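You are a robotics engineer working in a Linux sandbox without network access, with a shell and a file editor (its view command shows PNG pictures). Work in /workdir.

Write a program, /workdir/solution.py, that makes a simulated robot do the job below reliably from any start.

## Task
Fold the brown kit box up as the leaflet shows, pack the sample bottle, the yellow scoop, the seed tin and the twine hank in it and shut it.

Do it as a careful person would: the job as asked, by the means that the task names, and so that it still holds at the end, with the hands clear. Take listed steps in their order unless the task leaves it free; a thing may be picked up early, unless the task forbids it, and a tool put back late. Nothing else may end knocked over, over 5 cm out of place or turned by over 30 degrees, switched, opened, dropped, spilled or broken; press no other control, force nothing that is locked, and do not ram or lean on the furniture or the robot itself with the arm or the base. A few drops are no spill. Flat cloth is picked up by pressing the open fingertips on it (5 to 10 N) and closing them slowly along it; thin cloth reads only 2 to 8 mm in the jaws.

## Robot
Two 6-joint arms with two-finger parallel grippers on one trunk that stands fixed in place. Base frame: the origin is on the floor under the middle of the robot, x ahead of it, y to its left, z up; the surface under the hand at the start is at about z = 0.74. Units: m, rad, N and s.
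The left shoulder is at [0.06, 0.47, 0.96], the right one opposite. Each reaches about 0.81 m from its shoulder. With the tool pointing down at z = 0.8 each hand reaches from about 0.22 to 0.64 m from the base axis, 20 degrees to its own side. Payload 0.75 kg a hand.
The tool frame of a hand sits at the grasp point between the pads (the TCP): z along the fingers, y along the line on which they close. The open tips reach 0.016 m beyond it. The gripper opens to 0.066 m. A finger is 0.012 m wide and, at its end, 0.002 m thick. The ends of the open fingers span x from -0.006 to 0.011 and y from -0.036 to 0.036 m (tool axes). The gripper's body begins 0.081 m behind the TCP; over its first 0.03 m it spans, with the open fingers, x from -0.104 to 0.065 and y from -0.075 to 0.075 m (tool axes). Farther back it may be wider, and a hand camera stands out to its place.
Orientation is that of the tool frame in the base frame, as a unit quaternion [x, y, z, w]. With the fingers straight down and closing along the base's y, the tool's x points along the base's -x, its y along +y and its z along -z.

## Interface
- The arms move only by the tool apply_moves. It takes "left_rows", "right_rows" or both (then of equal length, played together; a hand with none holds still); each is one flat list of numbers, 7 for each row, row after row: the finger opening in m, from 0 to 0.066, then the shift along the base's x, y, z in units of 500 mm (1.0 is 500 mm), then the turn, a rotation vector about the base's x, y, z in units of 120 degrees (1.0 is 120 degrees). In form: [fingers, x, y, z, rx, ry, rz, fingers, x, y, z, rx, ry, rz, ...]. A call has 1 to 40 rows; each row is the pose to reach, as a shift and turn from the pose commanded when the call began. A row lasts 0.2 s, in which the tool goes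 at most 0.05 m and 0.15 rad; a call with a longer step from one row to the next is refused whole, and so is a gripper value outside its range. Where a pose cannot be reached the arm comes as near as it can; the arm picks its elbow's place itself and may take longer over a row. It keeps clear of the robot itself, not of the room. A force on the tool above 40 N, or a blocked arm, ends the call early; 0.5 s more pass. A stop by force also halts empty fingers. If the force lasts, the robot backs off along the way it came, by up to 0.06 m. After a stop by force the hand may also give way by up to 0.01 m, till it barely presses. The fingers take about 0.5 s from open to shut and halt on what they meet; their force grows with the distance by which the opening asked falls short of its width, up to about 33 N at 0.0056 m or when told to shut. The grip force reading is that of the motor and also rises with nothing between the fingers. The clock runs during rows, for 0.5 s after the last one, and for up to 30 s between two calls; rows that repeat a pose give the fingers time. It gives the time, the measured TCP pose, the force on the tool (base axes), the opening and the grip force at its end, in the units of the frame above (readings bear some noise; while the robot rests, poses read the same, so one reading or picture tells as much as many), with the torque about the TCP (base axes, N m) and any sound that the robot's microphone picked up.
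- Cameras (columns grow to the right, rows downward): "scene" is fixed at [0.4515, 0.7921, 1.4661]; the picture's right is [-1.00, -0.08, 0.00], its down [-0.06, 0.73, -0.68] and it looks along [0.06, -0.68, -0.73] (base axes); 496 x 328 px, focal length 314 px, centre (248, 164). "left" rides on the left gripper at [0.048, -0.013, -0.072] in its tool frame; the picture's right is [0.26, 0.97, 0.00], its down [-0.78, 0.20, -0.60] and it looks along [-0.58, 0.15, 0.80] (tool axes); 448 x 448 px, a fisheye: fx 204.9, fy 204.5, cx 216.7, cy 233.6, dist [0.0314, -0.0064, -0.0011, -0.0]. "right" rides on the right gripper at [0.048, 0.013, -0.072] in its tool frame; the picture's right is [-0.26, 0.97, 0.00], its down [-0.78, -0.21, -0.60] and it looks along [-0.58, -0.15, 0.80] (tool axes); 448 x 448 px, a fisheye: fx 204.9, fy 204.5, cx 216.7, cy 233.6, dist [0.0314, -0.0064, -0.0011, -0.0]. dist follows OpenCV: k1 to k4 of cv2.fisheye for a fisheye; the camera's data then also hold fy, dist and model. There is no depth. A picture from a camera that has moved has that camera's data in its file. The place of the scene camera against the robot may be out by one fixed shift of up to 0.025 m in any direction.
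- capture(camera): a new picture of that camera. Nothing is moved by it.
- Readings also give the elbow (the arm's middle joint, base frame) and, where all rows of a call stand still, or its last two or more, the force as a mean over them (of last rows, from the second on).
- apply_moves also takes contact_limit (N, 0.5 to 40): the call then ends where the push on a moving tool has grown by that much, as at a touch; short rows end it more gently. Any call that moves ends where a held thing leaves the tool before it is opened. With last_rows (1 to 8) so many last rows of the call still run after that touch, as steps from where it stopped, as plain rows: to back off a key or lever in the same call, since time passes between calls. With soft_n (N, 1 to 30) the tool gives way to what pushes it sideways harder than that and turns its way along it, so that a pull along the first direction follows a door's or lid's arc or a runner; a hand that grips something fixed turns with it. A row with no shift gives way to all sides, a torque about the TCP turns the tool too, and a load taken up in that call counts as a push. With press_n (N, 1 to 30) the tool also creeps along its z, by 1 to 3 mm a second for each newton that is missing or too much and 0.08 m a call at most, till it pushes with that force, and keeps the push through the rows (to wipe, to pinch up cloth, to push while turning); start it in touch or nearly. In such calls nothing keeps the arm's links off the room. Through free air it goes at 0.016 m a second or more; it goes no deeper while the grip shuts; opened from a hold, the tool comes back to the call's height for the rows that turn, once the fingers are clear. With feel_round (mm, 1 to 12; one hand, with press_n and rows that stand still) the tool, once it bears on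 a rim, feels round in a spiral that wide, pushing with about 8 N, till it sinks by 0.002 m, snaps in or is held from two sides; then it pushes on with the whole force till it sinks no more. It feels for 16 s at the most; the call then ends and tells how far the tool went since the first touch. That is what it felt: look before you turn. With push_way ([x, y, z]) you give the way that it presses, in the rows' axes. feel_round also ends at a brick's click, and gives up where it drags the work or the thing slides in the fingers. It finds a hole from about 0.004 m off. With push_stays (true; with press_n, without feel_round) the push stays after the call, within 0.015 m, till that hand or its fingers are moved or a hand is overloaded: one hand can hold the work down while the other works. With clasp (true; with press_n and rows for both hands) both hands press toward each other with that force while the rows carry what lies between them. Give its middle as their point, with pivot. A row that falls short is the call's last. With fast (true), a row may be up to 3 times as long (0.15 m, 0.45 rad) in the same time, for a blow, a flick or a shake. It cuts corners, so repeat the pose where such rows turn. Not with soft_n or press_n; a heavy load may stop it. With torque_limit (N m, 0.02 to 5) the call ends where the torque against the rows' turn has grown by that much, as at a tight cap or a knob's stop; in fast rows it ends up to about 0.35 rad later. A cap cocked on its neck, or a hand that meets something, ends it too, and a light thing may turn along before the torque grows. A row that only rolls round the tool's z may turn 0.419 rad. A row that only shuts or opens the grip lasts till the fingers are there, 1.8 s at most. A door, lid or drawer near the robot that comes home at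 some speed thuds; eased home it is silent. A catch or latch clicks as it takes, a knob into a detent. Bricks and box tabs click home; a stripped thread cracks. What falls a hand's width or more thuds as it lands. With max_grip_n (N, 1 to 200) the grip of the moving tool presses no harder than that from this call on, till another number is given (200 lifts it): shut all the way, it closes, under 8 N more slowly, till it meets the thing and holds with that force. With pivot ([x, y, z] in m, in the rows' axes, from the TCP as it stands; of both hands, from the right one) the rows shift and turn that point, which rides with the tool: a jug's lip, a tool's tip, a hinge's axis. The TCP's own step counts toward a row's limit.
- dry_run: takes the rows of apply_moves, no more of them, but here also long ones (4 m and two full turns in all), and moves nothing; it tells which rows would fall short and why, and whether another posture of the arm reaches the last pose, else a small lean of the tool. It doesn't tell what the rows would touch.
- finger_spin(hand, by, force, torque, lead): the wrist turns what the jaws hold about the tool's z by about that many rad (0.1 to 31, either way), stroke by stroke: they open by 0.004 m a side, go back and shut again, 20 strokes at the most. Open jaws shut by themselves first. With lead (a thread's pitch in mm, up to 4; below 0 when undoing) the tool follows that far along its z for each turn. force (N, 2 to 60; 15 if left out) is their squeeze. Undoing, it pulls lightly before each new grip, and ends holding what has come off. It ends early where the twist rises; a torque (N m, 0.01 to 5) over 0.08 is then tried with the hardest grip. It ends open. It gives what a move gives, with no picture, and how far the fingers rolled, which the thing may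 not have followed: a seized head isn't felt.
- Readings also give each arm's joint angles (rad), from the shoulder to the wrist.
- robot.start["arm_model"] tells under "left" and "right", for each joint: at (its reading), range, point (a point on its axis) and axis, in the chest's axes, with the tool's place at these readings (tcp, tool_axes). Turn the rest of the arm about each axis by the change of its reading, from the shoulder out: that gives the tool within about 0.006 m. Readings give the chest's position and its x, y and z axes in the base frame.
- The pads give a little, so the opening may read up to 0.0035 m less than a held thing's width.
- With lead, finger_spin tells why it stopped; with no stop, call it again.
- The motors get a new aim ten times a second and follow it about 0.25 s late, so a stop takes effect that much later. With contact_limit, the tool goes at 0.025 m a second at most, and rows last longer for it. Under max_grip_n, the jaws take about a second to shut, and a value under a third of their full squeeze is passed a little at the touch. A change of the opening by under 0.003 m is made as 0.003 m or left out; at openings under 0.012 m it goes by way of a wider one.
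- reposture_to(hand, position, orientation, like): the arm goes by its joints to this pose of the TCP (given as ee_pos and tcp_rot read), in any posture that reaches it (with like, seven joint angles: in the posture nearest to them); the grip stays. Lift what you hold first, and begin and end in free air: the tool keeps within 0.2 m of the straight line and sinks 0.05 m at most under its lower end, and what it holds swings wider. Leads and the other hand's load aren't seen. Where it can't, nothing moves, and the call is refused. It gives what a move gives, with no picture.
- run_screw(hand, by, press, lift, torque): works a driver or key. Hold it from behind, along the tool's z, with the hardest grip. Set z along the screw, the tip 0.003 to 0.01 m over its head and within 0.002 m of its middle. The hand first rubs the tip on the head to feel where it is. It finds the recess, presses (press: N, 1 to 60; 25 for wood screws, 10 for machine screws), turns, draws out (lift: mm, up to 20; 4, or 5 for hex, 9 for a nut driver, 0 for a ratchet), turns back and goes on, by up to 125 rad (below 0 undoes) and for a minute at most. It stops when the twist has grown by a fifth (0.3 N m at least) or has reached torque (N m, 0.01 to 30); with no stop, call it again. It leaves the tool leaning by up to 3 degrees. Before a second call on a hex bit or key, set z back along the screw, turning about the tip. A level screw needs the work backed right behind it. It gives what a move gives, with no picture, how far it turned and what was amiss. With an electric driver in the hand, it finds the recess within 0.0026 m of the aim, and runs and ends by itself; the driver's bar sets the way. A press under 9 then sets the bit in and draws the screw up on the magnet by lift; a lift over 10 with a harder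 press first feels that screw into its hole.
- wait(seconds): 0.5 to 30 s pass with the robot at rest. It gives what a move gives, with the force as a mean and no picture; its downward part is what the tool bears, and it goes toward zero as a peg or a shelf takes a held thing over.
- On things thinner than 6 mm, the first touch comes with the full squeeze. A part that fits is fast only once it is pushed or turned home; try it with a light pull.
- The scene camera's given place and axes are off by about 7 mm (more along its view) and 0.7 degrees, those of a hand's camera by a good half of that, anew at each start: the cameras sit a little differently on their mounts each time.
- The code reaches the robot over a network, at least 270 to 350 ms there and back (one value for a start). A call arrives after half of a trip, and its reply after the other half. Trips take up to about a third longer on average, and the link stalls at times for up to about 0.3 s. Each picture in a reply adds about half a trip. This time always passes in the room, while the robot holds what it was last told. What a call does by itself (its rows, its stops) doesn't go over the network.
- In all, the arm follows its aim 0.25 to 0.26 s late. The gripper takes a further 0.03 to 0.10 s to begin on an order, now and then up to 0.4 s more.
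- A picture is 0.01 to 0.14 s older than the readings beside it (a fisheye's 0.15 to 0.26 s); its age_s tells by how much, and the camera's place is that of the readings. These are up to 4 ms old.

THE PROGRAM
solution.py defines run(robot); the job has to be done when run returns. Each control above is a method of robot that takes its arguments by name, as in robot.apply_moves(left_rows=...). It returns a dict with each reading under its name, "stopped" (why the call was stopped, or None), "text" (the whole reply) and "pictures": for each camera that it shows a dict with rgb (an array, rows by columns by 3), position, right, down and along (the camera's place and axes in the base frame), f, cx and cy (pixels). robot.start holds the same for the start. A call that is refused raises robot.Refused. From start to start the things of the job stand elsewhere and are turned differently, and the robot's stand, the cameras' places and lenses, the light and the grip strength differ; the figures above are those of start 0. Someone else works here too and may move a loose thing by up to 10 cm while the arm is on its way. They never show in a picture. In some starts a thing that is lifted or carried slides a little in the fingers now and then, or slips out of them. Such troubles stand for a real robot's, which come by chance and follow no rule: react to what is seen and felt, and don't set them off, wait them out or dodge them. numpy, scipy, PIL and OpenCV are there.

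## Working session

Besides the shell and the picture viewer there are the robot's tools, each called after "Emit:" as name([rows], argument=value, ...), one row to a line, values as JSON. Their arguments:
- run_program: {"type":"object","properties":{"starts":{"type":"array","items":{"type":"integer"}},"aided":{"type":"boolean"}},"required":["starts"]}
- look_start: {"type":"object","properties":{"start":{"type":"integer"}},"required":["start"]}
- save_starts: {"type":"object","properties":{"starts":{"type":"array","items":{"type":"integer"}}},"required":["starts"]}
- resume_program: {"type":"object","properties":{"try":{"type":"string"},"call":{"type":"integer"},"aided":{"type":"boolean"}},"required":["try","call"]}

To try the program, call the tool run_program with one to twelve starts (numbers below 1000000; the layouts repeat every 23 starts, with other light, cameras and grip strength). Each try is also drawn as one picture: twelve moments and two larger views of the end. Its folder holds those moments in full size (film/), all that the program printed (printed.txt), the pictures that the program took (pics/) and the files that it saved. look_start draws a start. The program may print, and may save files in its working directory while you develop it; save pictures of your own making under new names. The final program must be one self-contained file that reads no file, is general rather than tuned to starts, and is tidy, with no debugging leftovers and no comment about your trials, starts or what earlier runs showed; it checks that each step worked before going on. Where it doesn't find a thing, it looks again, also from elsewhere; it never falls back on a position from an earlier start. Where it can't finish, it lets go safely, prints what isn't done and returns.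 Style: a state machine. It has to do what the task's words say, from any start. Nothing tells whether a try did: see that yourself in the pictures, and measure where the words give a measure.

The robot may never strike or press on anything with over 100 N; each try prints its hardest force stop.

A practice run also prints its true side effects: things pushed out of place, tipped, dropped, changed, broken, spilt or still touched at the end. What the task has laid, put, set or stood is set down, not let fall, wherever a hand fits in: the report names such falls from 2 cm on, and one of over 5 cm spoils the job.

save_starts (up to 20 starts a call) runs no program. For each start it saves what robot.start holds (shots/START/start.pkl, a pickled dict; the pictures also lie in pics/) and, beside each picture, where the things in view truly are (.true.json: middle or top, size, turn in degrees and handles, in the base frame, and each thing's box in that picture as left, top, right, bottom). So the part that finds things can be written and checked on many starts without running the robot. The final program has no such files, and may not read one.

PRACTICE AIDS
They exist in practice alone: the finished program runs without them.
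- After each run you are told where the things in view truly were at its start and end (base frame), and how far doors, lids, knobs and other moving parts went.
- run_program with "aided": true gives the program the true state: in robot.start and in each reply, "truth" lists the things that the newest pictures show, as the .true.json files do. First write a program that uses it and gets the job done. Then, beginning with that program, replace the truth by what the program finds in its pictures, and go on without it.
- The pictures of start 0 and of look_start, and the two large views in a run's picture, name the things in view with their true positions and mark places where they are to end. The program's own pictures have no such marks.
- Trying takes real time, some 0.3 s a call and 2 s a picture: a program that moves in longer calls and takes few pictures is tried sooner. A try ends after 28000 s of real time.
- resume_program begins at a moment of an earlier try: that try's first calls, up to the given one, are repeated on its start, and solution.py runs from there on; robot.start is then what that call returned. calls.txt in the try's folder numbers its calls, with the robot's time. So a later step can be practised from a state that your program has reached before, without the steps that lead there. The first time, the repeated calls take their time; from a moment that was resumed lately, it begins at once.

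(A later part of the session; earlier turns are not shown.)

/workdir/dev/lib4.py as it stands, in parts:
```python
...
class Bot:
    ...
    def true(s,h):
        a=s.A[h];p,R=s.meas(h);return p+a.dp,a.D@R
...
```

```bash
cd /workdir && cat dev/trk.py && cat dev/exp.py && cat dev/f1.py && cat dev/f2.py
```

```text
# ---------------------------------------------------------------- the box: panels in mm, drawn flat
def both(pts): return pts+[(-x,y) for x,y in pts[::-1]]
PANELS={'base':(None,(0,0),(1,0),both([(101.5,-66.5),(101.5,66.5)])),
 'front':('base',(0,-66.5),(0,-1),both([(102.5,-109.5),(102.5,-66.5)])),
 'top':('front',(0,-109.5),(0,-1),both([(98.6,-116.5),(99,-109.5)])),
 'inner':('top',(0,-116.5),(0,-1),both([(96.5,-156),(98.6,-116.5)])),
 'back':('base',(0,66.5),(0,1),both([(102.5,66.5),(102.5,109.7)])),
 'lid':('back',(0,109.7),(0,1),both([(96.6,109.7),(96.6,232.5)])),
 'flap':('lid',(0,232.5),(0,1),both([(90,232.5),(79.5,267.5)]))}
for _s,_n in ((1,'R'),(-1,'L')):
    for _name,_parent,_at,_out,_pts in (
        ('side','base',(101.5,0),(1,0),[(101.5,-63.3),(145,-63.3),(145,63.3),(101.5,63.3)]),
        ('fear','side'+_n,(123,-63.3),(0,-1),[(104.5,-117),(133,-117),(143,-98),(143,-63.3),(104.5,-63.3)]),
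        ('bear','side'+_n,(123,63.3),(0,1),[(104.5,63.3),(143,63.3),(143,95),(133,112),(104.5,112)]),
        ('wing','lid',(96.6,170),(1,0),[(96.6,113),(103,116),(115,128),(130,155),(130,214),(96.6,226.5)])):
        PANELS[_name+_n]=(_parent,(_s*_at[0],_at[1]),(_s*_out[0],_out[1]),[(_s*x,y) for x,y in _pts][::_s])
NAMES=list(PANELS);IDX={n:i for i,n in enumerate(NAMES)};UP=np.array([0,0,1.]);HALF=1.5
def panel_frames(ang):
    out={'base':(np.eye(3),np.zeros(3))}
    for n in NAMES[1:]:
        parent,at,o,_=PANELS[n];R0,t0=out[parent];at=np.array([at[0],at[1],HALF]);R=mat(np.array([o[1],-o[0],0.])*rad(ang[IDX[n]]))
        out[n]=(R0@R,t0+R0@(at-R@at))
    return np.array([out[n][0] for n in NAMES]),np.array([out[n][1] for n in NAMES])
def _outline():
    planes=[];S=[]
    for k,n in enumerate(NAMES):
        pts=np.array(PANELS[n][3],float);pl=[(0,0,1,2*HALF),(0,0,-1,0)]
        for a,b in zip(pts,np.roll(pts,-1,0)):
            l=np.linalg.norm(b-a);d=(b-a)/l;pl.append((d[1],-d[0],0,d[1]*a[0]-d[0]*a[1]))
            for t in np.linspace(0,l,max(2,round(l/4.5))*2+1)[1::2]:
                p=a+d*t
                if n=='inner' and p[1]<-155.9 and 36<abs(p[0])<76:
                    if not 42<abs(p[0])<70: continue
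                    p=p+[0,-2.5]
                if 1.5<t<l-1.5: S+=[(k,*p,z,*d,0,0) for z in (0,2*HALF)]
        planes.append(np.array(pl,float))
    for s in (1,-1):
        S+=[(0,s*x,-59.35,HALF,1,0,0,1) for x in np.arange(40,72,3.5)]
        S+=[(0,s*x,-59.35,2*HALF,0,1,0,2) for x in (37.3,74)]
    return planes,np.array(S)
PLANES,SAMPLES=_outline()
def cast(fr,o,D):
    """First panel that each ray meets: distance, panel, outward normal of the face."""
    T=np.full(len(D),np.inf);K=np.full(len(D),-1);N=np.zeros((len(D),3))
    for k,pl in enumerate(PLANES):
        n=pl[:,:3]@fr[0][k].T;den=D@n.T;den[abs(den)<1e-9]=1e-9;t=(pl[:,3]+n@(fr[1][k]-o))/den
        enter=np.where(den<0,t,-np.inf);j=enter.argmax(1);t0=enter.max(1)
        hit=(t0<np.where(den>0,t,np.inf).min(1))&(t0>0)&(t0<T);T[hit]=t0[hit];K[hit]=k;N[hit]=n[j[hit]]
    return T,K,N
def unit(v): return v/np.maximum(np.linalg.norm(v,axis=-1,keepdims=True),1e-12)
def sample(im,q,order=1,cval=0): return map_coordinates(im,[q[...,1],q[...,0]],order=order,cval=cval)
class View:
    """One picture of a hand's camera with the pose that the hand read."""
    def __init__(s,pic,p,R,mount):
        s.pic=pic;s.p=p;s.arm=np.array(pic['position'])-p+R@mount;s.C=np.array([pic['right'],pic['down'],pic['along']]).T
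        im=pic['rgb'].astype(np.float32);I=im.sum(2);sm=cv2.GaussianBlur(im,(0,0),0.7)
        s.warm=np.log((sm[...,0]+25)/(sm[...,2]+25));s.lum=np.log(sm.sum(2)+60)
        dark=I<np.clip(0.45*np.percentile(I,75),130,230)
        s.hidden=cv2.dilate(cv2.morphologyEx(dark.astype(np.uint8),cv2.MORPH_OPEN,np.ones((8,8))),np.ones((6,6)))
NA=len(NAMES);BOX=slice(0,6);ANG=slice(6,6+NA);HAND={'left':slice(6+NA,12+NA),'right':slice(12+NA,18+NA)};NX=18+NA
class Tracker:
    """State (mm, degrees): box x y z, tilt x y, yaw; the creases; each hand's error of place and turn."""
    def __init__(s):
        s.x=np.zeros(NX);s.x[2]=740;s.P=np.diag(np.r_[np.array([15,15,.2,.1,.1,5]),np.full(NA,.3),[5,5,5,3,3,3]*2]**2)
    def box(s,x=None):
        x=s.x if x is None else x
        return x[:3].copy(),mat(np.radians([x[3],x[4],0]))@Rz(rad(x[5]))
    def hand(s,h,x=None):
        e=(s.x if x is None else x)[HAND[h]];return e[:3]/1000,mat(np.radians(e[3:]))
    def angle(s,n): return s.x[6+IDX[n]]
    def set(s,i,v,sd):
        i=6+IDX[i] if isinstance(i,str) else i
        s.x[i]=v;s.P[i,:]=0;s.P[:,i]=0;s.P[i,i]=sd*sd
    def loosen(s,i,sd):
        i=np.arange(NX)[6+IDX[i] if isinstance(i,str) else i];s.P[i,i]+=np.square(sd)
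    def camera(s,h,v,x):
        """The camera's place (mm) and axes in the box's frame."""
        c,Rb=s.box(x);dp,D=s.hand(h,x);return Rb.T@((v.p+dp+D@v.arm)*1000-c),Rb.T@D@v.C
    def points(s,x,S,fr=None):
        R,t=fr or panel_frames(x[ANG]);k=S[:,0].astype(int);return np.einsum('nij,nj->ni',R[k],S[:,1:4])+t[k]
    def edges(s,h,v,x):
        """Outline points in view: samples, pixels, pixel normals and kinds (0 against the table, 1 slot, 2 against card)."""
        fr=panel_frames(x[ANG]);cam=s.camera(h,v,x);S=SAMPLES;k=S[:,0].astype(int);P=s.points(x,S,fr)
        ray=P-cam[0];dist=np.linalg.norm(ray,axis=1);ray/=dist[:,None];along=np.einsum('nij,nj->ni',fr[0][k],S[:,4:7]);side=unit(np.cross(ray,along))
        hit=[cast(fr,cam[0],unit(ray*dist[:,None]+side*d)) for d in (-0.4,0.4)]
        flip=hit[0][0]>hit[1][0];near=np.minimum(hit[0][0],hit[1][0]);far=np.maximum(hit[0][0],hit[1][0]);side[flip]*=-1
        own=np.where(flip,hit[1][1],hit[0][1])==k;seen=own&(abs(near-dist)<3)
        wide=cast(fr,cam[0],unit(ray*dist[:,None]+side*(1+dist[:,None]*0.022)))
        kind=np.full(len(S),-1);kind[seen&np.isinf(far)&np.isinf(wide[0])]=0
        kind[seen&np.isfinite(far)&(far>dist+7)]=2
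        kind[S[:,7]>0]=np.where((near>dist-5)&(S[:,7]==1),1,-1)[S[:,7]>0]
        u=project(v.pic,P,cam);t=unit(project(v.pic,P+along*0.5,cam)-u);n=np.c_[t[:,1],-t[:,0]]
        n*=np.sign((n*(project(v.pic,P+side*0.5,cam)-u)).sum(1))[:,None]
        ok=(kind>=0)&(ray@cam[1][:,2]>0.4)&(abs((ray*along).sum(1))<0.97)&(sample(v.hidden,u,0,1)==0)
        return S[ok],u[ok],n[ok],kind[ok]
    def response(s,v,u,n,kind,reach):
        """How much each place along the normals looks like the edge sought, from 0 to 1."""
        off=np.arange(-reach-3,reach+3.01,0.5);t=np.c_[-n[:,1],n[:,0]];q=u[:,None]+n[:,None]*off[None,:,None]
        W,L=(sum(sample(im,q+t[:,None]*d) for d in (-1.5,0,1.5))/3 for im in (v.warm,v.lum));m=slice(6,-6)
        r=np.where((kind==0)[:,None],(W[:,4:-8]-W[:,8:-4])/0.12,np.where((kind==1)[:,None],(np.minimum(L[:,:-12],L[:,12:])-L[:,m])/0.25,abs(L[:,4:-8]-L[:,8:-4])/0.2))
        r=np.maximum(r,0);return off[m],np.where(sample(v.hidden,q[:,m],0,1)>0,0,r/(1+r))
    def score(s,h,v,x,panels=None,reach=1.5):
        S,u,n,kind=s.edges(h,v,x)
        if panels: keep=np.isin(S[:,0],[IDX[p] for p in panels]);u,n,kind=u[keep],n[keep],kind[keep]
        if not len(u): return 0.,0
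        return float(s.response(v,u,n,kind,reach)[1].max(1).mean()),len(u)
    def update(s,views,reaches=(14,9,6,4,2.5,2)):
        x0=s.x.copy();x=x0.copy();info=np.linalg.inv(s.P+1e-6*np.eye(NX))
        for reach in reaches:
            obs=[]
            for h,v in views:
                S,u,n,kind=s.edges(h,v,x)
                if len(u)<5: continue
                off,r=s.response(v,u,n,kind,reach);j=(r*(1-0.3*(off/reach)**2))[:,1:-1].argmax(1)+1;i=np.arange(len(j));best=r[i,j]
                frac=np.clip(0.5*(r[i,j-1]-r[i,j+1])/np.minimum(r[i,j-1]-2*best+r[i,j+1],-1e-9),-1,1);ok=best>0.2
                obs.append((h,v,S[ok],(u+n*(off[j]+0.5*frac)[:,None])[ok],n[ok],(np.choose(kind,[1,1,0.5])*np.minimum(1,best*2))[ok]))
            if not obs: return 0,9
            def res(x):
                fr=panel_frames(x[ANG]);return np.concatenate([((project(v.pic,s.points(x,S,fr),s.camera(h,v,x))-tg)*n).sum(1) for h,v,S,tg,n,w in obs])
            e=res(x);J=np.array([(res(x+d*0.01)-e)/0.01 for d in np.eye(NX)]).T;w0=np.concatenate([o[5] for o in obs]);step=np.zeros(NX)
            for scale in (max(reach/2,.8),)*2+(max(reach/4,.6),)*3+(max(reach/7,.5),)*3:
                w=w0/(1+((e+J@step)/scale)**2)/max(scale,1)**2;H=info+J.T@(J*w[:,None])
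                step=np.linalg.solve(H,info@(x0-x)-J.T@(w*e))
            x=x+step
        s.x=x;s.P=np.linalg.inv(H);e=abs(e+J@step)
        return int((e<1).sum()),float((e<1).sum()/sum(len(s.edges(h,v,x)[1]) for h,v in views))
TRUTH={'front':'front wall','top':'wall top','inner':'inner wall','back':'back wall','lid':'lid','flap':'lid flap'}
for _n,_w in (('R','right'),('L','left')): TRUTH.update({'side'+_n:_w+' side','fear'+_n:_w+' front ear','bear'+_n:_w+' back ear','wing'+_n:_w+' lid wing'})
def overlay(T,h,v,k=2):
    im=cv2.resize(v.pic['rgb'][...,::-1],None,fx=k,fy=k,interpolation=cv2.INTER_CUBIC);S,u,n,kind=T.edges(h,v,T.x)
    for a,b in zip(u,kind): cv2.circle(im,tuple(int(round(c)) for c in (a+.5)*k-.5),1,[(0,0,255),(255,255,0),(255,0,0)][b],-1)
    return im[::-1,::-1].copy()

HOLD=(None,None,None,2)
def grip(B,h): return round(B.last[h+'_gripper_width']*1000,1),B.last[h+'_grasp_force']
def short(n): return n[:2]+n[-1] if n[-1] in 'LR' else n[:3]
def look(B,h,tag='',aid=True):
    pic=B.cap(h,str(tag));a=B.A[h];T=B.trk;p,R=B.meas(h)
    if not hasattr(a,'mount'): mountfit(B,h,pic)
    if h in B.seen:
        p0,R0=B.seen[h];d=np.linalg.norm(p-p0)/0.05+np.linalg.norm(rv(R@R0.T))/0.3;T.loosen(HAND[h],np.array([1,1,1,.5,.5,.5])*min(0.5+d,3))
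    B.seen[h]=(p,R);b=B.T['brown kit box'];t=1+b['tilt']
    for i,v,sd in ((0,b['centre'][0]*1000,1),(1,b['centre'][1]*1000,1),(5,b['yaw'],.5)): T.set(i,v,sd)
    T.set(2,b['centre'][2]*1000-1.5 if b['centre'][2]>0.7425 else 740,.2 if b['centre'][2]<0.7425 else 1);T.set(3,0,b['tilt']+.1);T.set(4,0,b['tilt']+.1)
    for n,w in TRUTH.items():
        if w in B.T: T.set(n,B.T[w]['now'],.5)
    v=View(pic,p,R,a.mount);q=T.update([(h,v)]);B.log[-1].update(x=T.x.copy(),mount=a.mount,pR=(p,R))
    old=(a.dp,a.D);a.dp,a.D=T.hand(h);a.pose=(a.pose[0]+a.dp-old[0],a.D@old[1].T@a.pose[1])
    return q
def state(B):
    b=B.T['brown kit box']
    return f"box {int(b['centre'][0]*1000)},{int(b['centre'][1]*1000)},{int(b['centre'][2]*1000)-741} {int(b['yaw'])} t{b['tilt']} "+' '.join(f"{short(n)}={B.T[w]['now']}" for n,w in TRUTH.items() if w in B.T and abs(B.T[w]['now'])>0.9 and (B.T[w]['now']!=B.said.get(n) or 0)) + (B.said.update({n:B.T[w]['now'] for n,w in TRUTH.items() if w in B.T}) or '')
def rep(B,h,K,tag,cal=False):
    if cal: q=look(B,h,tag)
    else: B.cap(h,str(tag))
    log(tag,K.tips(B,h) if K else '',force(B,h,K),'g',*grip(B,h),state(B),(q[0],round(q[1],2)) if cal else '')
def crease(B,at,out,cam):
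    return Crease(*B.frame(),at,out,cam)
def run(robot):
    B=Bot(robot);B.said={}
    try: job(B)
    except Exception:
        import traceback;log(traceback.format_exc()[-500:])
    B.save()
def straddle(K,L,a,th,beta,sq=0,N=0,n=1,side=-1):
    t,b=rad(th),rad(beta);e=(L-a)*math.sin(b)-3*math.cos(b);g=(L-a)*math.cos(b)+3*math.sin(b)-0.05*e
    x,z=a*math.cos(t)-1.5*math.sin(t),1.5+a*math.sin(t)+1.5*math.cos(t)
    if side>0: return K.pose(x+g*math.cos(t-b),z+g*math.sin(t-b),th-beta,g-sq,side=1,n=n)
    return K.pose(x,z,th-beta,g,g-sq,N=N,n=n)

FLAPS={'sideR':((101.5,0),(1,0),43.5),'sideL':((-101.5,0),(-1,0),43.5),'inner':((0,-109.5),(0,-1),46.5),'flap':((0,232.5),(0,1),35),'wingR':((96.6,185),(1,0),33.4),'wingL':((-96.6,185),(-1,0),33.4)}
def angle(B,n): return B.T[TRUTH[n]]['now']+(B.T[TRUTH['top']]['now'] if n=='inner' else 0)
def pick_cam(B,h,at,out,poses):
    best=None
    for s in (1,-1):
        cam=(-out[1]*s,out[0]*s);K=crease(B,at,out,cam);q=B.A[h].q;cost=0
        for a in poses:
            q1=ik(h,*K.pose(*a)[:2])
            if q1 is None or (q1>HI-.08).any() or (q1<LO+.08).any() or q1[4]<0.3: cost=1e9;break
            cost+=abs(q1-q).max()+0.5*abs(q1[5]);q=q1
        if best is None or cost<best[0]: best=(cost,cam)
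    return best[1] if best[0]<1e8 else None
def travel(B,h,p,R,g):
    a=B.A[h];z=max(p[2],a.pose[0][2],0.825)
    if a.lost: B.move(**{h:[(np.r_[a.pose[0][:2],z],None)]});B.repost(h,np.r_[p[:2],z],R)
    q0=ik(h,np.r_[a.pose[0][:2],z]-a.dp,a.D.T@a.pose[1],a.q);q1=ik(h,np.r_[p[:2],z]-a.dp,a.D.T@R)
    n=max(1,int(abs(q1-q0).max()/0.3));way=[(np.r_[a.pose[0][:2],z],None)]
    for i in range(1,n+1):
        P,Q=fk(h,q0+(q1-q0)*i/n);way.append((np.r_[(P+a.dp)[:2],z],a.D@Q,g))
    B.move(v=0.045,w=0.14,adapt=True,**{h:way+[(p,R,g),HOLD]})
def bite(L,d,th,e):
    x=L*math.cos(rad(th))+d+1.5*math.sin(rad(th));y=L*math.sin(rad(th))-1.5-1.5*math.cos(rad(th));r=math.hypot(x,y)
    return math.degrees(math.atan2(y,x)-math.asin(e/r)),math.sqrt(r*r-e*e)
def force(B,h,K=None):
    F=B.felt(h)
    if K: F=[F@K.ex,F@K.xt,F[2]]
    return f'{np.linalg.norm(B.read(h)):.0f}:'+','.join(f'{x:.0f}' for x in F)
def lever(B,h,name,cam,N=14,top=54):
    at,out,L=FLAPS[name];K=crease(B,at,out,cam)
    travel(B,h,*K.pose(L+3,20,-2,66,side=1)[:3]);look(B,h,'hover');K=crease(B,at,out,cam);th0=angle(B,name)
    if th0>19: return th0
    xe=L*math.cos(rad(th0))+1.5*math.sin(rad(th0));d=66-xe-2.5;t=-2.0;e=max(0,L*math.sin(rad(th0))-0.7)
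    B.move(v=0.008,**{h:[K.pose(-d,10,t,66),K.pose(-d,3,t,66),K.pose(-d,3,t,66,N=N,T=1,n=3),HOLD]});t0=K.tilt(B,h)
    look(B,h,'down');K=crease(B,at,out,cam);tp=K.tips(B,h);t1=K.tilt(B,h);K.o=K.o+[0,0,(tp[0][1]-3)/1000]
    r=K.o[:2]-SH[h][:2];psi=math.degrees(math.acos(unit(r)@K.ex[:2]));d=-tp[0][0];g=66-max(0,tp[1][0]-xe-2.5);ps=[]
    for i in range(4):
        g-=5.3 if i==0 else 3.1
        B.move(**{h:[K.pose(-d,3,t,B.A[h].g*1000,N=N,T=2,n=2),K.pose(-d,3,t,d+xe,g,N=N,T=2),HOLD]});w,f=grip(B,h);ps.append((w,f,round(K.tilt(B,h),1)));d=min(d,w-xe+1)
        if f>6: break
        t+=0.5
    out=[];off=t+2.6-0.6;th=th0
    if f>4:
        for stop in (th0+15,top):
            way=[]
            while th<stop:
                th+=2.5 if stop<top else 4;t,gc=bite(L,d,th,e)
                if gc-g<(3.4 if th<th0+4 else 4.4): g-=3.1;d-=0.3
                way.append(K.pose(-d,3,t+off,gc,g,N=N,T=min(7,2+(th-th0))))
            ok=B.move(**{h:way+[HOLD]});B.cap(h);out.append((round(angle(B,name)),grip(B,h)[1],force(B,h)))
            if grip(B,h)[1]<2 or not ok: break
    t=K.tilt(B,h);w=grip(B,h)[0]
    B.move(**{h:[K.pose(-d,3,t,w,w+3,N=3,n=2),K.pose(-d,5,t,min(w+8,66),n=2),K.pose(-d,20,max(t-10,0),66,n=2),K.pose(-d,45,0,66),HOLD]});look(B,h,'free')
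    log(f'{name} psi{psi:.0f} r{np.linalg.norm(r):.2f} from {th0:.1f} t {t0:.1f}/{t1:.1f}',tp,ps,out,'->',round(angle(B,name),1));return angle(B,name)
def W(B,p): c,Rb=B.frame();return c+Rb@np.array(p,float)/1000
def drag(B,h,at,to):
  for i in range(2):
    c,Rb=B.frame();d=np.r_[np.array(to)-c[:2],0]
    if np.linalg.norm(d)<0.014: return
    cam=pick_cam(B,h,at,(1,0),[(0,3,0,40)]);K=crease(B,at,(1,0),cam)
    travel(B,h,*K.pose(0,15,0,40,side=0)[:3]);a=[K.pose(0,3,0,40,side=0),K.pose(0,3,0,40,side=0,N=6,n=2)];K.o=K.o+d+unit(d)*0.008
    B.move(v=0.016,**{h:a+[K.pose(0,3,0,40,side=0,N=6),HOLD]});log('   lag',K.tips(B,h));K.o=K.o-unit(d)*0.008
    B.move(**{h:[K.pose(0,3,0,40,side=0,n=2),K.pose(0,60,0,66,side=0),HOLD]});rep(B,h,None,'drag',1)
def twist(B,h,name,cam,tilt=54,N=2):
    at,out,L=FLAPS[name];K=crease(B,at,out,cam);th=angle(B,name);t0=max(th-48,-25);be=th-t0;xe=L*math.cos(rad(th))+1
    a=L-27
    while 1.5+a*math.sin(rad(th))+1.5+((L-a)*math.cos(rad(be))+2)*math.sin(rad(t0))<2.5: a+=0.5
    travel(B,h,*K.pose(xe+5,L*math.sin(rad(th))+8,t0,40,side=1)[:3]);look(B,h,'above');K=crease(B,at,out,cam);a2=max(a,L-23)
    way=[K.pose(xe+3,4,t0,40,side=1),straddle(K,L,a,th,be,-12,side=1),straddle(K,L,a,th,be,n=2)]+[straddle(K,L,a+1,th+k,be) for k in (10,20,30)]
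    B.move(v=0.009,**{h:way+[HOLD]});rep(B,h,K,'   in')
    way=[straddle(K,L,a2,t+b,b,sq,N=N) for t,b,sq in ((t0+35,58,1),(t0+39,66,2),(t0+43,74,3),(t0+49,82,4),(36,88,6),(tilt,90,8))]
    B.move(w=0.09,**{h:way+[HOLD]});rep(B,h,K,'   twist')
    B.move(w=0.12,**{h:[straddle(K,L,a2,t+90,90,8,N=1) for t in (40,25,10)]+[K.pose(0,a2+2,0,20,side=0,n=2),K.pose(0,70,0,40,side=0),HOLD]});rep(B,h,None,'   free',1)
def two(B,I,O,sign,N=0,gc=None,n=1):
    """Tips at I and O (box mm)."""
    I,O=W(B,I),W(B,O);g=np.linalg.norm(O-I);y=(O-I)/g;Z=unit(-UP+y*y[2]);y=y*sign;R=np.array([np.cross(y,Z),y,Z]).T
    p=(I+O)/2-R@[0.0047,0,0.016];F=np.array([0,0,-N])
    return p,R,g if gc is None else gc/1000,n,np.r_[F,np.cross(I-p,F)]
def ear(B,h,sx,sy,N=10):
    P=np.array([24,29.]);loc=lambda q,z:(sx*(101.5-q[0]),sy*(63.3-q[1]),z)
    path=[(-21,-14),(-9,-20),(6,-22),(20,-14),(28,-2),(31,12),(29.5,22.5)];best=None
    for sign in (1,-1):
        qs=[ik(h,*two(B,loc(P,3),loc(q,6),sign)[:2]) for q in path]
        if any(q is None for q in qs): continue
        cost=max(abs(q[5]) for q in qs)+10*max(abs(a-b).max()>2 for a,b in zip(qs,qs[1:]))
        if best is None or cost<best[0]: best=(cost,sign)
    sign=best[1];pose=lambda q,z,up=0,**k:two(B,loc(P,3+up),loc(q,z+up),sign,**k)
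    travel(B,h,*pose(path[0],7,52)[:3]);rep(B,h,None,'ear',1)
    zs=[3+np.linalg.norm(P-q)*0.07 for q in path]
    B.move(v=0.012,**{h:[pose(path[0],7,52),pose(path[0],7),pose(path[0],7,N=N,n=2)]+[pose(q,z,N=N,n=2) for q,z in zip(path[1:5],zs[1:])]+[HOLD]});rep(B,h,None,'   90')
    B.move(**{h:[pose(q,z,N=N,n=2) for q,z in zip(path[5:],zs[5:])]+[pose(path[-1],zs[-1],N=N,gc=2,n=2),HOLD]});rep(B,h,None,'   in')
    B.move(**{h:[pose(path[5],zs[5],N=N,n=2),pose(path[4],zs[4],N=N,n=2),pose(path[3],zs[3],N=4,n=2),pose(path[3],zs[3],3,n=2),pose(path[3],zs[3],60),HOLD]});rep(B,h,None,'   free',1)
def raise_flap(B,h,name,**k):
    at,out,L=FLAPS[name];cam=pick_cam(B,h,at,out,[(-20,30,0,66),(-20,3,45,60),(15,10,-20,20),(-15,15,54,5)])
    for i in range(4):
        if lever(B,h,name,cam)>19: break
    twist(B,h,name,cam,**k)
def wake(B,h='left'):
    B.cap('scene');B.repost('right',np.array([0.35,-0.3,0.95]),DOWN);B.repost(h,np.array([0.42,0.25,0.93]),DOWN);rep(B,h,None,'top',1)
def kept(th): return max(0,0.63*th-8.7)
def corner(L,th): return np.array([L*math.cos(rad(th))+1.5*math.sin(rad(th)),1.5+L*math.sin(rad(th))-1.5*math.cos(rad(th))])
def gap(L,d,th,t):
    if th-t<90: return (corner(L,th)-[-d,3])@[math.cos(rad(t)),math.sin(rad(t))]
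    return (1.5+d*math.sin(rad(th))+1.5*math.cos(rad(th)))/math.sin(rad(th-t))
def fold(B,h,name,cam,N=13,T=5,end=164,first=24):
    at,out,L=FLAPS[name];K=crease(B,at,out,cam);D=63.5-L;tb=-2.3;N0=N
    travel(B,h,*K.pose(-D,25,tb,66)[:3]);look(B,h,'hover');K=crease(B,at,out,cam)
    r=K.o[:2]-SH[h][:2];log(f'{name} psi{math.degrees(math.acos(unit(r)@K.ex[:2])):.0f} r{np.linalg.norm(r):.2f}')
    way=[K.pose(-D,12,tb,66)]
    for cycle in range(5):
        B.move(v=0.008,**{h:way+[K.pose(-D,3,tb,66),K.pose(-D,3,tb,66,N=N,T=0,n=2),(None,None,None,4)]});f0=force(B,h,K)
        q=look(B,h,'down');K=crease(B,at,out,cam);tp=K.tips(B,h);t=tb;t1=K.tilt(B,h);K.o=K.o+[0,0,(tp[0][1]-3)/1000];th0=angle(B,name);d=-tp[0][0]
        if th0>33: break
        if th0>4: N,T=(N0-2,4) if th0<10 else (N0-4,3)
        xe=corner(L,th0)[0];g=min(d+xe,63.5)+0.3;ps=[]
        for i in range(3):
            g-=3.1
            B.move(**{h:[K.pose(-d,3,t,B.A[h].g*1000,N=N,T=2),K.pose(-d,3,t,d+xe,g,N=N,T=2),HOLD]});w,f=grip(B,h);ps.append((w,f));d=min(d,w-xe+1)
            if f>4: break
            t+=0.5
        top=first if th0<4 else 42 if th0<10 else 60 if th0<18 else 76;e=corner(L,th0)[1];off=t-bite(L,d,th0,e)[0]-0.3;th=th0;way=[];due=th0+2
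        while th<top:
            th=min(top,th+(2.5 if th<th0+12 else 4));t,gc=bite(L,d,th,e)
            if (th0<4 and th>=due and gc-g<4.6) or gc-g<(3 if th0<10 else 2): g-=3.1;d-=0.8;due=th+8
            way.append(K.pose(-d,3,t+off,gc,g,N=N,T=min(T,2+(th-th0)/2)))
        ok=B.move(**{h:way});a=(grip(B,h),force(B,h,K));way=[];low=kept(top)+2
        if ok and a[0][1]>1.5:
            while th>low:
                th=max(low,th-5);t,gc=bite(L,d,th,e)
                if gc-g>(6 if th>low+12 else 4.5): g+=3.1
                way.append(K.pose(-d,3,t+off,gc,g,N=N,T=min(T,1+(th-low)/3)))
            way.append(K.pose(-d,3,t+off,gc,min(66,gc+3),N=N,T=0,n=2))
        else: t=K.tilt(B,h)-off;way.append(K.pose(-d,3,t,66,N=N,n=3))
        way+=[K.pose(-d,6,max(tb,t+off-6),66,n=2),K.pose(-D,9,tb,66,n=2)]
        log(f'  {th0:.1f} t{t1:.1f} I{tp[0]} {f0}',ps,'->',top,*a,'' if ok else 'STOP')
    else:
        B.move(**{h:way+[K.pose(-D,60,0,66)]});return
    N,T=N0,5;log(f'  {th0:.1f} d{d}');c0=(B.frame()[0]).copy()
    tilt=lambda th:np.interp(th,[th0,80,140],[tb,5,50]);pose=lambda th,sq,N,T:K.pose(-d,3,tilt(th),gap(L,d,th,tilt(th)),gap(L,d,th,tilt(th))-sq,N=N,T=T)
    B.move(**{h:[pose(th0,-2,N,1),pose(th0,0,N,2)]+[pose(th,3,N,T) for th in np.arange(th0+8,112,7)]+[HOLD]});rep(B,h,K,'  110')
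    B.move(**{h:[pose(th,3,N+1,T) for th in np.arange(117,141,7)]+[HOLD]});rep(B,h,K,'  140')
    B.move(**{h:[pose(th,4,N+2,3) for th in np.linspace(147,end,3)]+[HOLD]});rep(B,h,K,'  end')
    B.move(**{h:[pose(th,1,N,3) for th in np.arange(end-8,100,-9)]+[pose(95,-6,8,0),K.pose(-d,5,0,d+14,n=2),K.pose(-d,70,0,d+14),HOLD]});rep(B,h,None,'  free',1)
def job(B):
    h='left';wake(B)
    for name in ('sideR','sideL','wingR','wingL','flap'):
        at,out,L=FLAPS[name];cam=pick_cam(B,h,at,out,[(-20,30,0,66),(-20,3,15,60),(-20,3,30,60),(-25,3,50,20)]);e=W(B,(at[0]+out[0]*L,at[1]+out[1]*L,0))
        if not cam or e[0]<0.265 or np.linalg.norm(e[:2]-SH[h][:2])>0.56: continue
        try: fold(B,h,name,cam)
        except RuntimeError as x: log(name,str(x)[:60]);B.repost(h,np.array([0.42,0.25,0.93]),DOWN)
def job(B):
    h='left';wake(B);name='sideL';at,out,L=FLAPS[name];cam=pick_cam(B,h,at,out,[(-20,30,0,66),(-20,3,15,60),(-20,3,30,60),(-25,3,50,20)])
    K=crease(B,at,out,cam);D=63.5-L;tb=-2.3;travel(B,h,*K.pose(-D,25,tb,66)[:3]);look(B,h,'hover');K=crease(B,at,out,cam)
    B.move(v=0.008,**{h:[K.pose(-D,3,tb,66),HOLD]})
    for N in (0,4,8,12,16,8,0):
        B.move(**{h:[K.pose(-D,3,tb,66,N=N,n=2),(None,None,None,4)]});log(N,K.tips(B,h),force(B,h,K),B.last['left_moment'],(B.calls[-1]['e']*1000).round(0))
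    def bx(K0):
        c=np.array(B.T['brown kit box']['centre'])-K0.c;return round(c@K0.ex*1000),round(c@K0.xt*1000)
    for N,T,steps,top in ((13,5,2,13),(13,0,2,13),(8,3,2,13),(13,3,3,13),(13,3,2,26)):
        B.move(v=0.008,**{h:[K.pose(-D,9,tb,66,n=2),HOLD]});look(B,h,'up');K=crease(B,at,out,cam)
        B.move(v=0.008,**{h:[K.pose(-D,3,tb,66),K.pose(-D,3,tb,66,N=N,T=0,n=2),(None,None,None,4)]})
        look(B,h,'down');K=crease(B,at,out,cam);K.c=np.array(B.T['brown kit box']['centre']);tp=K.tips(B,h);t=tb;K.o=K.o+[0,0,(tp[0][1]-3)/1000];d=-tp[0][0];g=min(d+L,63.5)+0.3
        log('N',N,'T',T,tp,force(B,h,K))
        for i in range(steps):
            g-=3.1;B.move(**{h:[K.pose(-d,3,t,d+L,g,N=N,T=T),HOLD]});w,f=grip(B,h);B.cap(h);log('  ',round(g,1),w,f,force(B,h,K),bx(K));t+=0.4
        off=t-bite(L,d,0,0)[0]-0.4
        for ths in ([[4,8,top]]+[[top]]*3 if top<15 else [[4,8,12],[15],[18],[21],[24],[27]]):
            B.move(**{h:[K.pose(-d,3,bite(L,d,th,0)[0]+off,bite(L,d,th,0)[1],g,N=N,T=T) for th in ths]});B.cap(h)
            log('    ',angle(B,name),*grip(B,h),force(B,h,K),bx(K),K.tips(B,h)[0],round(K.tilt(B,h),1))
        B.move(**{h:[K.pose(-d,3,0,d+L,g,N=N,n=3),K.pose(-d,3,tb,66,N=N,n=2)]})
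```

View /workdir/start0/pics/000_scene.png

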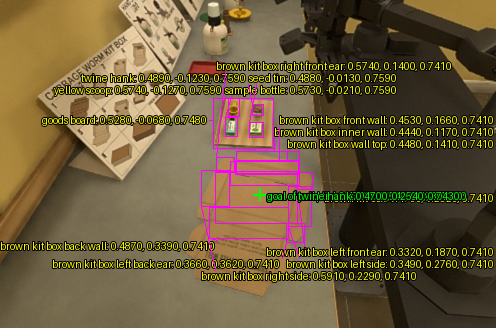

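```bash
cd /workdir && ls v runs | head -100 && cat tl.py && python3 tl.py && cat sheet.py last.sh
```

```text
runs:
003_start0
004_start15
005_start15
006_start6
007_start1
007_start6
008_start6
009_start6
010_start6
011_start0
012_start16
013_start1
013_start16
013_start2
013_start8
014_start0
015_start0
016_start0
017_start0
018_start0
019_start0
020_start0
021_start0
022_start0
023_start0
024_start0
025_start0
025_start8
026_start0
027_start0
028_start1
028_start3
028_start6
029_start1
029_start6
030_start1
030_start6
031_start1
031_start16
031_start6
032_start1
032_start6
033_start1

v:
a.png
b.png
blank.png
c.png
poses.pkl
import json,glob,pickle
for i in range(23):
    T={}
    for f in glob.glob(f'shots/{i}/pics/*.true.json'):
        for t in json.load(open(f))['things']: T[t['name']]=t
    d=pickle.load(open(f'shots/{i}/start.pkl','rb'))
    b=T['brown kit box']; g=T.get('goods board',{'centre':[0,0],'yaw':None})
    fw=T.get('brown kit box front wall',{'centre':[0,0]})
    print(i,'box',b['centre'],b['size'],b['yaw'],'fw',fw['centre'][:2],'board',g['centre'][:2],g['yaw'],'cam',d['pictures']['scene']['position'],d['pictures']['scene']['f'])
    if i==0 or 1: print('     ',[(n[:6],T[n]['centre'][:2],T[n]['yaw']) for n in ['sample bottle','yellow scoop','seed tin','twine hank'] if n in T], len(T))
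al=set()
for f in glob.glob('shots/*/pics/*.true.json'):
    for t in json.load(open(f))['things']: al.add(t['name'])
print(al)
0 box [0.47, 0.252, 0.741] [0.203, 0.133, 0.003] -11.0 fw [0.453, 0.166] board [0.528, -0.068] -90.0 cam [0.4515 0.7921 1.4661] 313.8
      [('sample', [0.573, -0.021], -90.0), ('yellow', [0.574, -0.127], -90.0), ('seed t', [0.488, -0.013], -90.0), ('twine ', [0.489, -0.123], -90.0)] 16
1 box [0.434, 0.327, 0.741] [0.203, 0.133, 0.003] 26.0 fw [0.473, 0.248] board [0.442, -0.103] -125.0 cam [0.1587 0.8548 1.4788] 321.2
      [('sample', [0.506, -0.09], -125.0), ('yellow', [0.445, -0.178], -125.0), ('seed t', [0.441, -0.035], -125.0), ('twine ', [0.378, -0.125], -125.0)] 16
2 box [0.433, 0.102, 0.741] [0.203, 0.133, 0.003] 13.0 fw [0.453, 0.016] board [0.482, -0.242] -177.0 cam [0.1896 0.4954 1.5921] 307.9
      [('sample', [0.531, -0.285], -177.0), ('yellow', [0.424, -0.291], -177.0), ('seed t', [0.534, -0.199], -177.0), ('twine ', [0.425, -0.206], -177.0)] 16
3 box [0.421, 0.289, 0.741] [0.203, 0.133, 0.003] -76.0 fw [0.335, 0.267] board [0, 0] None cam [ 0.1961 -0.5116  1.8651] 450.6
      [('sample', [0.431, -0.017], 16.0), ('yellow', [0.534, 0.012], 16.0), ('seed t', [0.446, -0.101], 16.0), ('twine ', [0.552, -0.071], 16.0)] 16
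4 box [0.412, 0.322, 0.741] [0.203, 0.133, 0.003] -33.0 fw [0.364, 0.248] board [0.424, -0.048] 13.0 cam [-0.1209  1.4464  1.8813] 450.6
      [('sample', [0.368, -0.015], 13.0), ('yellow', [0.472, 0.009], 13.0), ('seed t', [0.379, -0.1], 13.0), ('twine ', [0.486, -0.075], 13.0)] 16
5 box [0.387, 0.262, 0.741] [0.203, 0.133, 0.003] -141.0 fw [0.331, 0.33] board [0.48, -0.152] -7.0 cam [0.0305 1.0845 1.5149] 450.6
      [('sample', [0.439, -0.102], -7.0), ('yellow', [0.545, -0.114], -7.0), ('seed t', [0.421, -0.185], -7.0), ('twine ', [0.53, -0.198], -7.0)] 16
6 box [0.433, 0.147, 0.741] [0.203, 0.133, 0.003] 20.0 fw [0.462, 0.063] board [0.473, -0.235] 86.0 cam [0.2317 0.6051 1.5646] 311.6
      [('sample', [0.425, -0.279], 86.0), ('yellow', [0.432, -0.173], 86.0), ('seed t', [0.51, -0.293], 86.0), ('twine ', [0.517, -0.183], 86.0)] 16
7 box [0.306, 0.214, 0.741] [0.203, 0.133, 0.003] 30.0 fw [0.351, 0.138] board [0.429, -0.209] -177.0 cam [-0.1673 -1.0152  2.05  ] 450.6
      [('sample', [0.478, -0.252], -177.0), ('yellow', [0.371, -0.257], -177.0), ('seed t', [0.482, -0.166], -177.0), ('twine ', [0.372, -0.172], -177.0)] 16
8 box [0.485, 0.174, 0.741] [0.203, 0.133, 0.003] -22.0 fw [0.452, 0.092] board [0.498, -0.241] -115.0 cam [0.4046 0.7953 1.3361] 321.5
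      [('sample', [0.558, -0.217], -115.0), ('yellow', [0.514, -0.314], -115.0), ('seed t', [0.484, -0.174], -115.0), ('twine ', [0.438, -0.274], -115.0)] 16
9 box [0.445, 0.305, 0.741] [0.203, 0.133, 0.003] -176.0 fw [0.439, 0.393] board [0.342, -0.134] -109.0 cam [0.1023 0.7949 1.3726] 415.9
      [('sample', [0.399, -0.105], -109.0), ('yellow', [0.364, -0.206], -109.0), ('seed t', [0.322, -0.069], -109.0), ('twine ', [0.286, -0.173], -109.0)] 16
10 box [0.365, 0.327, 0.741] [0.203, 0.133, 0.003] 30.0 fw [0, 0] board [0.403, 0.033] -1.0 cam [0.2677 1.2577 1.6523] 450.6
      [('sample', [0.358, 0.079], -1.0), ('yellow', [0.464, 0.076], -1.0), ('seed t', [0.347, -0.006], -1.0), ('twine ', [0.457, -0.008], -1.0)] 16
11 box [0.338, 0.261, 0.741] [0.203, 0.133, 0.003] -27.0 fw [0.298, 0.183] board [0, 0] None cam [ 0.3526 -0.6284  1.3637] 440.0
      [('sample', [0.522, -0.063], -167.0), ('yellow', [0.418, -0.087], -167.0), ('seed t', [0.511, 0.021], -167.0), ('twine ', [0.404, -0.003], -167.0)] 16
12 box [0.392, 0.114, 0.741] [0.203, 0.133, 0.003] -32.0 fw [0.345, 0.039] board [0.385, -0.218] 111.0 cam [ 0.2947 -0.735   1.8916] 450.6
      [('sample', [0.359, -0.277], 111.0), ('yellow', [0.321, -0.177], 111.0), ('seed t', [0.442, -0.255], 111.0), ('twine ', [0.403, -0.152], 111.0)] 16
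13 box [0.407, 0.313, 0.741] [0.203, 0.133, 0.003] 143.0 fw [0, 0] board [0.527, -0.023] -5.0 cam [0.1128 0.7459 1.3666] 355.8
      [('sample', [0.485, 0.026], -5.0), ('yellow', [0.591, 0.017], -5.0), ('seed t', [0.469, -0.058], -5.0), ('twine ', [0.578, -0.067], -5.0)] 16
14 box [0.325, 0.322, 0.741] [0.203, 0.133, 0.003] -42.0 fw [0.266, 0.257] board [0.399, -0.064] -4.0 cam [-0.031  -0.2356  1.5907] 422.9
      [('sample', [0.356, -0.016], -4.0), ('yellow', [0.463, -0.023], -4.0), ('seed t', [0.342, -0.1], -4.0), ('twine ', [0.451, -0.108], -4.0)] 16
15 box [0.287, 0.187, 0.741] [0.203, 0.133, 0.003] -33.0 fw [0.239, 0.113] board [0.384, -0.355] 176.0 cam [-0.0866 -0.6669  1.945 ] 450.6
      [('sample', [0.427, -0.404], 176.0), ('yellow', [0.321, -0.396], 176.0), ('seed t', [0.442, -0.32], 176.0), ('twine ', [0.333, -0.311], 176.0)] 16
16 box [0.385, 0.281, 0.741] [0.203, 0.133, 0.003] 21.0 fw [0.416, 0.198] board [0.389, -0.201] -8.0 cam [ 0.4832 -0.6685  1.4155] 450.6
      [('sample', [0.349, -0.15], -8.0), ('yellow', [0.454, -0.164], -8.0), ('seed t', [0.329, -0.233], -8.0), ('twine ', [0.437, -0.248], -8.0)] 16
17 box [0.467, 0.322, 0.741] [0.203, 0.133, 0.003] 29.0 fw [0.51, 0.245] board [0, 0] None cam [0.1271 0.848  1.4531] 298.9
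      [('sample', [0.611, -0.046], -109.0), ('yellow', [0.576, -0.147], -109.0), ('seed t', [0.534, -0.011], -109.0), ('twine ', [0.498, -0.115], -109.0)] 16
18 box [0.497, 0.222, 0.741] [0.203, 0.133, 0.003] -29.0 fw [0.454, 0.145] board [0.553, -0.272] 114.0 cam [0.4175 0.6278 1.59  ] 299.4
      [('sample', [0.531, -0.333], 114.0), ('yellow', [0.488, -0.236], 114.0), ('seed t', [0.612, -0.306], 114.0), ('twine ', [0.567, -0.205], 114.0)] 16
19 box [0.451, 0.169, 0.741] [0.203, 0.133, 0.003] -36.0 fw [0.399, 0.098] board [0.552, -0.226] 27.0 cam [0.2054 0.5502 1.5226] 306.3
      [('sample', [0.491, -0.206], 27.0), ('yellow', [0.586, -0.159], 27.0), ('seed t', [0.521, -0.286], 27.0), ('twine ', [0.62, -0.237], 27.0)] 16
20 box [0.452, 0.302, 0.741] [0.203, 0.133, 0.003] -180.0 fw [0.452, 0.391] board [0, 0] None cam [ 0.2592 -0.9618  1.6247] 450.6
      [('sample', [0.447, -0.121], -54.0), ('yellow', [0.51, -0.207], -54.0), ('seed t', [0.373, -0.164], -54.0), ('twine ', [0.438, -0.253], -54.0)] 16
21 box [0.356, 0.349, 0.741] [0.203, 0.133, 0.003] -171.0 fw [0.343, 0.436] board [0, 0] None cam [ 0.3277 -0.4723  1.5635] 342.7
      [('sample', [0.475, -0.239], 162.0), ('yellow', [0.373, -0.207], 162.0), ('seed t', [0.508, -0.161], 162.0), ('twine ', [0.404, -0.128], 162.0)] 16
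22 box [0.426, 0.195, 0.741] [0.203, 0.133, 0.003] -47.0 fw [0.362, 0.135] board [0.424, -0.176] -62.0 cam [-0.0032 -0.2612  1.5293] 388.6
      [('sample', [0.441, -0.113], -62.0), ('yellow', [0.492, -0.207], -62.0), ('seed t', [0.362, -0.146], -62.0), ('twine ', [0.415, -0.243], -62.0)] 16
{'brown kit box front wall', 'goods board', 'sample bottle', 'brown kit box wall top', 'brown kit box right lid wing', 'red tray', 'brown kit box left front ear', 'brown kit box back wall', 'brown kit box left back ear', 'yellow scoop', 'brown kit box', 'brown kit box left side', 'brown kit box right side', 'brown kit box right front ear', 'seed tin', 'twine hank', 'brown kit box lid', 'brown kit box lid flap', 'brown kit box right back ear', 'brown kit box inner wall', 'brown kit box inside', 'brown kit box left lid wing'}
import sys,glob,pickle,cv2,numpy as np,os
d=sys.argv[1] if os.path.isdir(sys.argv[1]) else sorted(glob.glob('runs/*'),key=os.path.getmtime)[-1]
L=pickle.load(open(d+'/log.pkl','rb'));sel=eval(sys.argv[2]) if len(sys.argv)>2 else range(len(L));W=int(sys.argv[3]) if len(sys.argv)>3 else 4;S=int(sys.argv[4]) if len(sys.argv)>4 else 400
ims=[]
for j in sel:
    if j>=len(L): break
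    l=L[j];im=l['pic']['rgb'][...,::-1]
    im=im[::-1,::-1] if l['cam']!='scene' else im[:,84:412]
    im=cv2.resize(im,(S,S),interpolation=cv2.INTER_AREA if S<448 else cv2.INTER_CUBIC);cv2.putText(im,f"{j} {l['tag']}",(3,15),0,0.5,(0,255,0),1);ims.append(im)
while len(ims)%W: ims.append(ims[0]*0)
cv2.imwrite('v/a.png',np.vstack([np.hstack(ims[i:i+W]) for i in range(0,len(ims),W)]));print(d,len(L))
for d in $(ls -dt /workdir/runs/*/ | head -${2:-1} | tac); do echo "== $d"; cat $d/out.txt | cut -c1-${1:-200} | sed 's/\], \[/|/; s/tips //; s/\[\[/[/; s/\]\]/]/; s/\. / /g; s/, /,/g'; done; date +%T
```

```bash
cd /workdir && python3 - <<'E'
import json,glob
f=sorted(glob.glob('shots/1/pics/*.true.json'));print(f)
d=json.load(open([x for x in f if 'scene' in x][0]))
print([k for k in d])
for t in d['things']:
    if any(s in t['name'] for s in ('lid','inner','inside','back wall','scoop','board')) or t['name']=='brown kit box': print(t)
for k in d:
    if k!='things': print(k,d[k])
E
ls runs/033_start1; head -5 runs/033_start1/calls.txt | cut -c1-200
```

```text
['shots/1/pics/000_left.true.json', 'shots/1/pics/000_right.true.json', 'shots/1/pics/000_scene.true.json']
['time_s', 'things']
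{'name': 'brown kit box', 'centre': [0.434, 0.327, 0.741], 'size': [0.203, 0.133, 0.003], 'yaw': 26.0, 'tilt': 0, 'foot_top_z': [0.74, 0.743], 'box': [190, 161, 264, 199]}
{'name': 'brown kit box inside', 'top': [0.433, 0.329, 0.743], 'size': [0.176, 0.096], 'yaw': 26.0}
{'name': 'yellow scoop', 'centre': [0.445, -0.178, 0.759], 'size': [0.088, 0.04, 0.019], 'yaw': -125.0, 'tilt': 0, 'foot_top_z': [0.75, 0.769], 'box': [271, 75, 290, 87]}
{'name': 'brown kit box inner wall', 'centre': [0.495, 0.204, 0.741], 'handles': [[0.501, 0.192, 0.741]], 'moves': 'turns', 'axis': [-0.9, -0.44, 0.0], 'pivot': [0.485, 0.223, 0.741], 'now': -0.0, 'shut_open': [90.0, 0.0], 'box': [195, 140, 257, 152]}
{'name': 'goods board', 'centre': [0.442, -0.103, 0.748], 'size': [0.25, 0.19, 0.016], 'yaw': -125.0, 'tilt': 0, 'foot_top_z': [0.74, 0.756], 'box': [232, 72, 316, 122]}
{'name': 'brown kit box back wall', 'centre': [0.395, 0.406, 0.741], 'moves': 'turns', 'axis': [0.9, 0.44, 0.0], 'pivot': [0.405, 0.387, 0.741], 'now': -0.0, 'shut_open': [90.0, 0.0], 'box': [190, 196, 265, 213]}
time_s 0.0
calls.pkl
calls.txt
film
film.png
log.pkl
out.txt
pics
printed.txt
solution.py
1 0.2 s capture
2 2.6 s reposture_to
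3 3.9 s reposture_to
4 4.2 s capture
5 9.1 s apply_moves
```

```bash
cd /workdir && cat > /tmp/top.py <<'E'
import pickle,cv2,numpy as np,json,glob
ims=[]
for i in range(23):
    d=pickle.load(open(f'shots/{i}/start.pkl','rb'));p=d['pictures']['scene']
    xs=np.arange(0.95,0.05,-0.0036);ys=np.arange(0.9,-0.1,-0.0036)
    X,Y=np.meshgrid(xs,ys,indexing='ij');P=np.stack([X,Y,0*X+0.74],-1)-p['position']
    C=np.array([p['right'],p['down'],p['along']]);Q=P@C.T
    u=(p['f']*Q[...,0]/Q[...,2]+p['cx']).astype(np.float32);v=(p['f']*Q[...,1]/Q[...,2]+p['cy']).astype(np.float32)
    im=cv2.remap(p['rgb'][...,::-1].copy(),u,v,cv2.INTER_LINEAR)
    f=lambda x,y:(int((0.9-y)/0.0036),int((0.95-x)/0.0036))
    cv2.rectangle(im,f(0.30,0.13),f(0.65,0.55),(0,255,0),1);cv2.putText(im,str(i),(3,15),0,0.5,(0,255,255),1);ims.append(im)
ims.append(ims[0]*0)
cv2.imwrite('v/a.png',np.vstack([np.hstack(ims[i:i+6]) for i in range(0,24,6)]))
E
python3 /tmp/top.py
```

```text
(no output)
```

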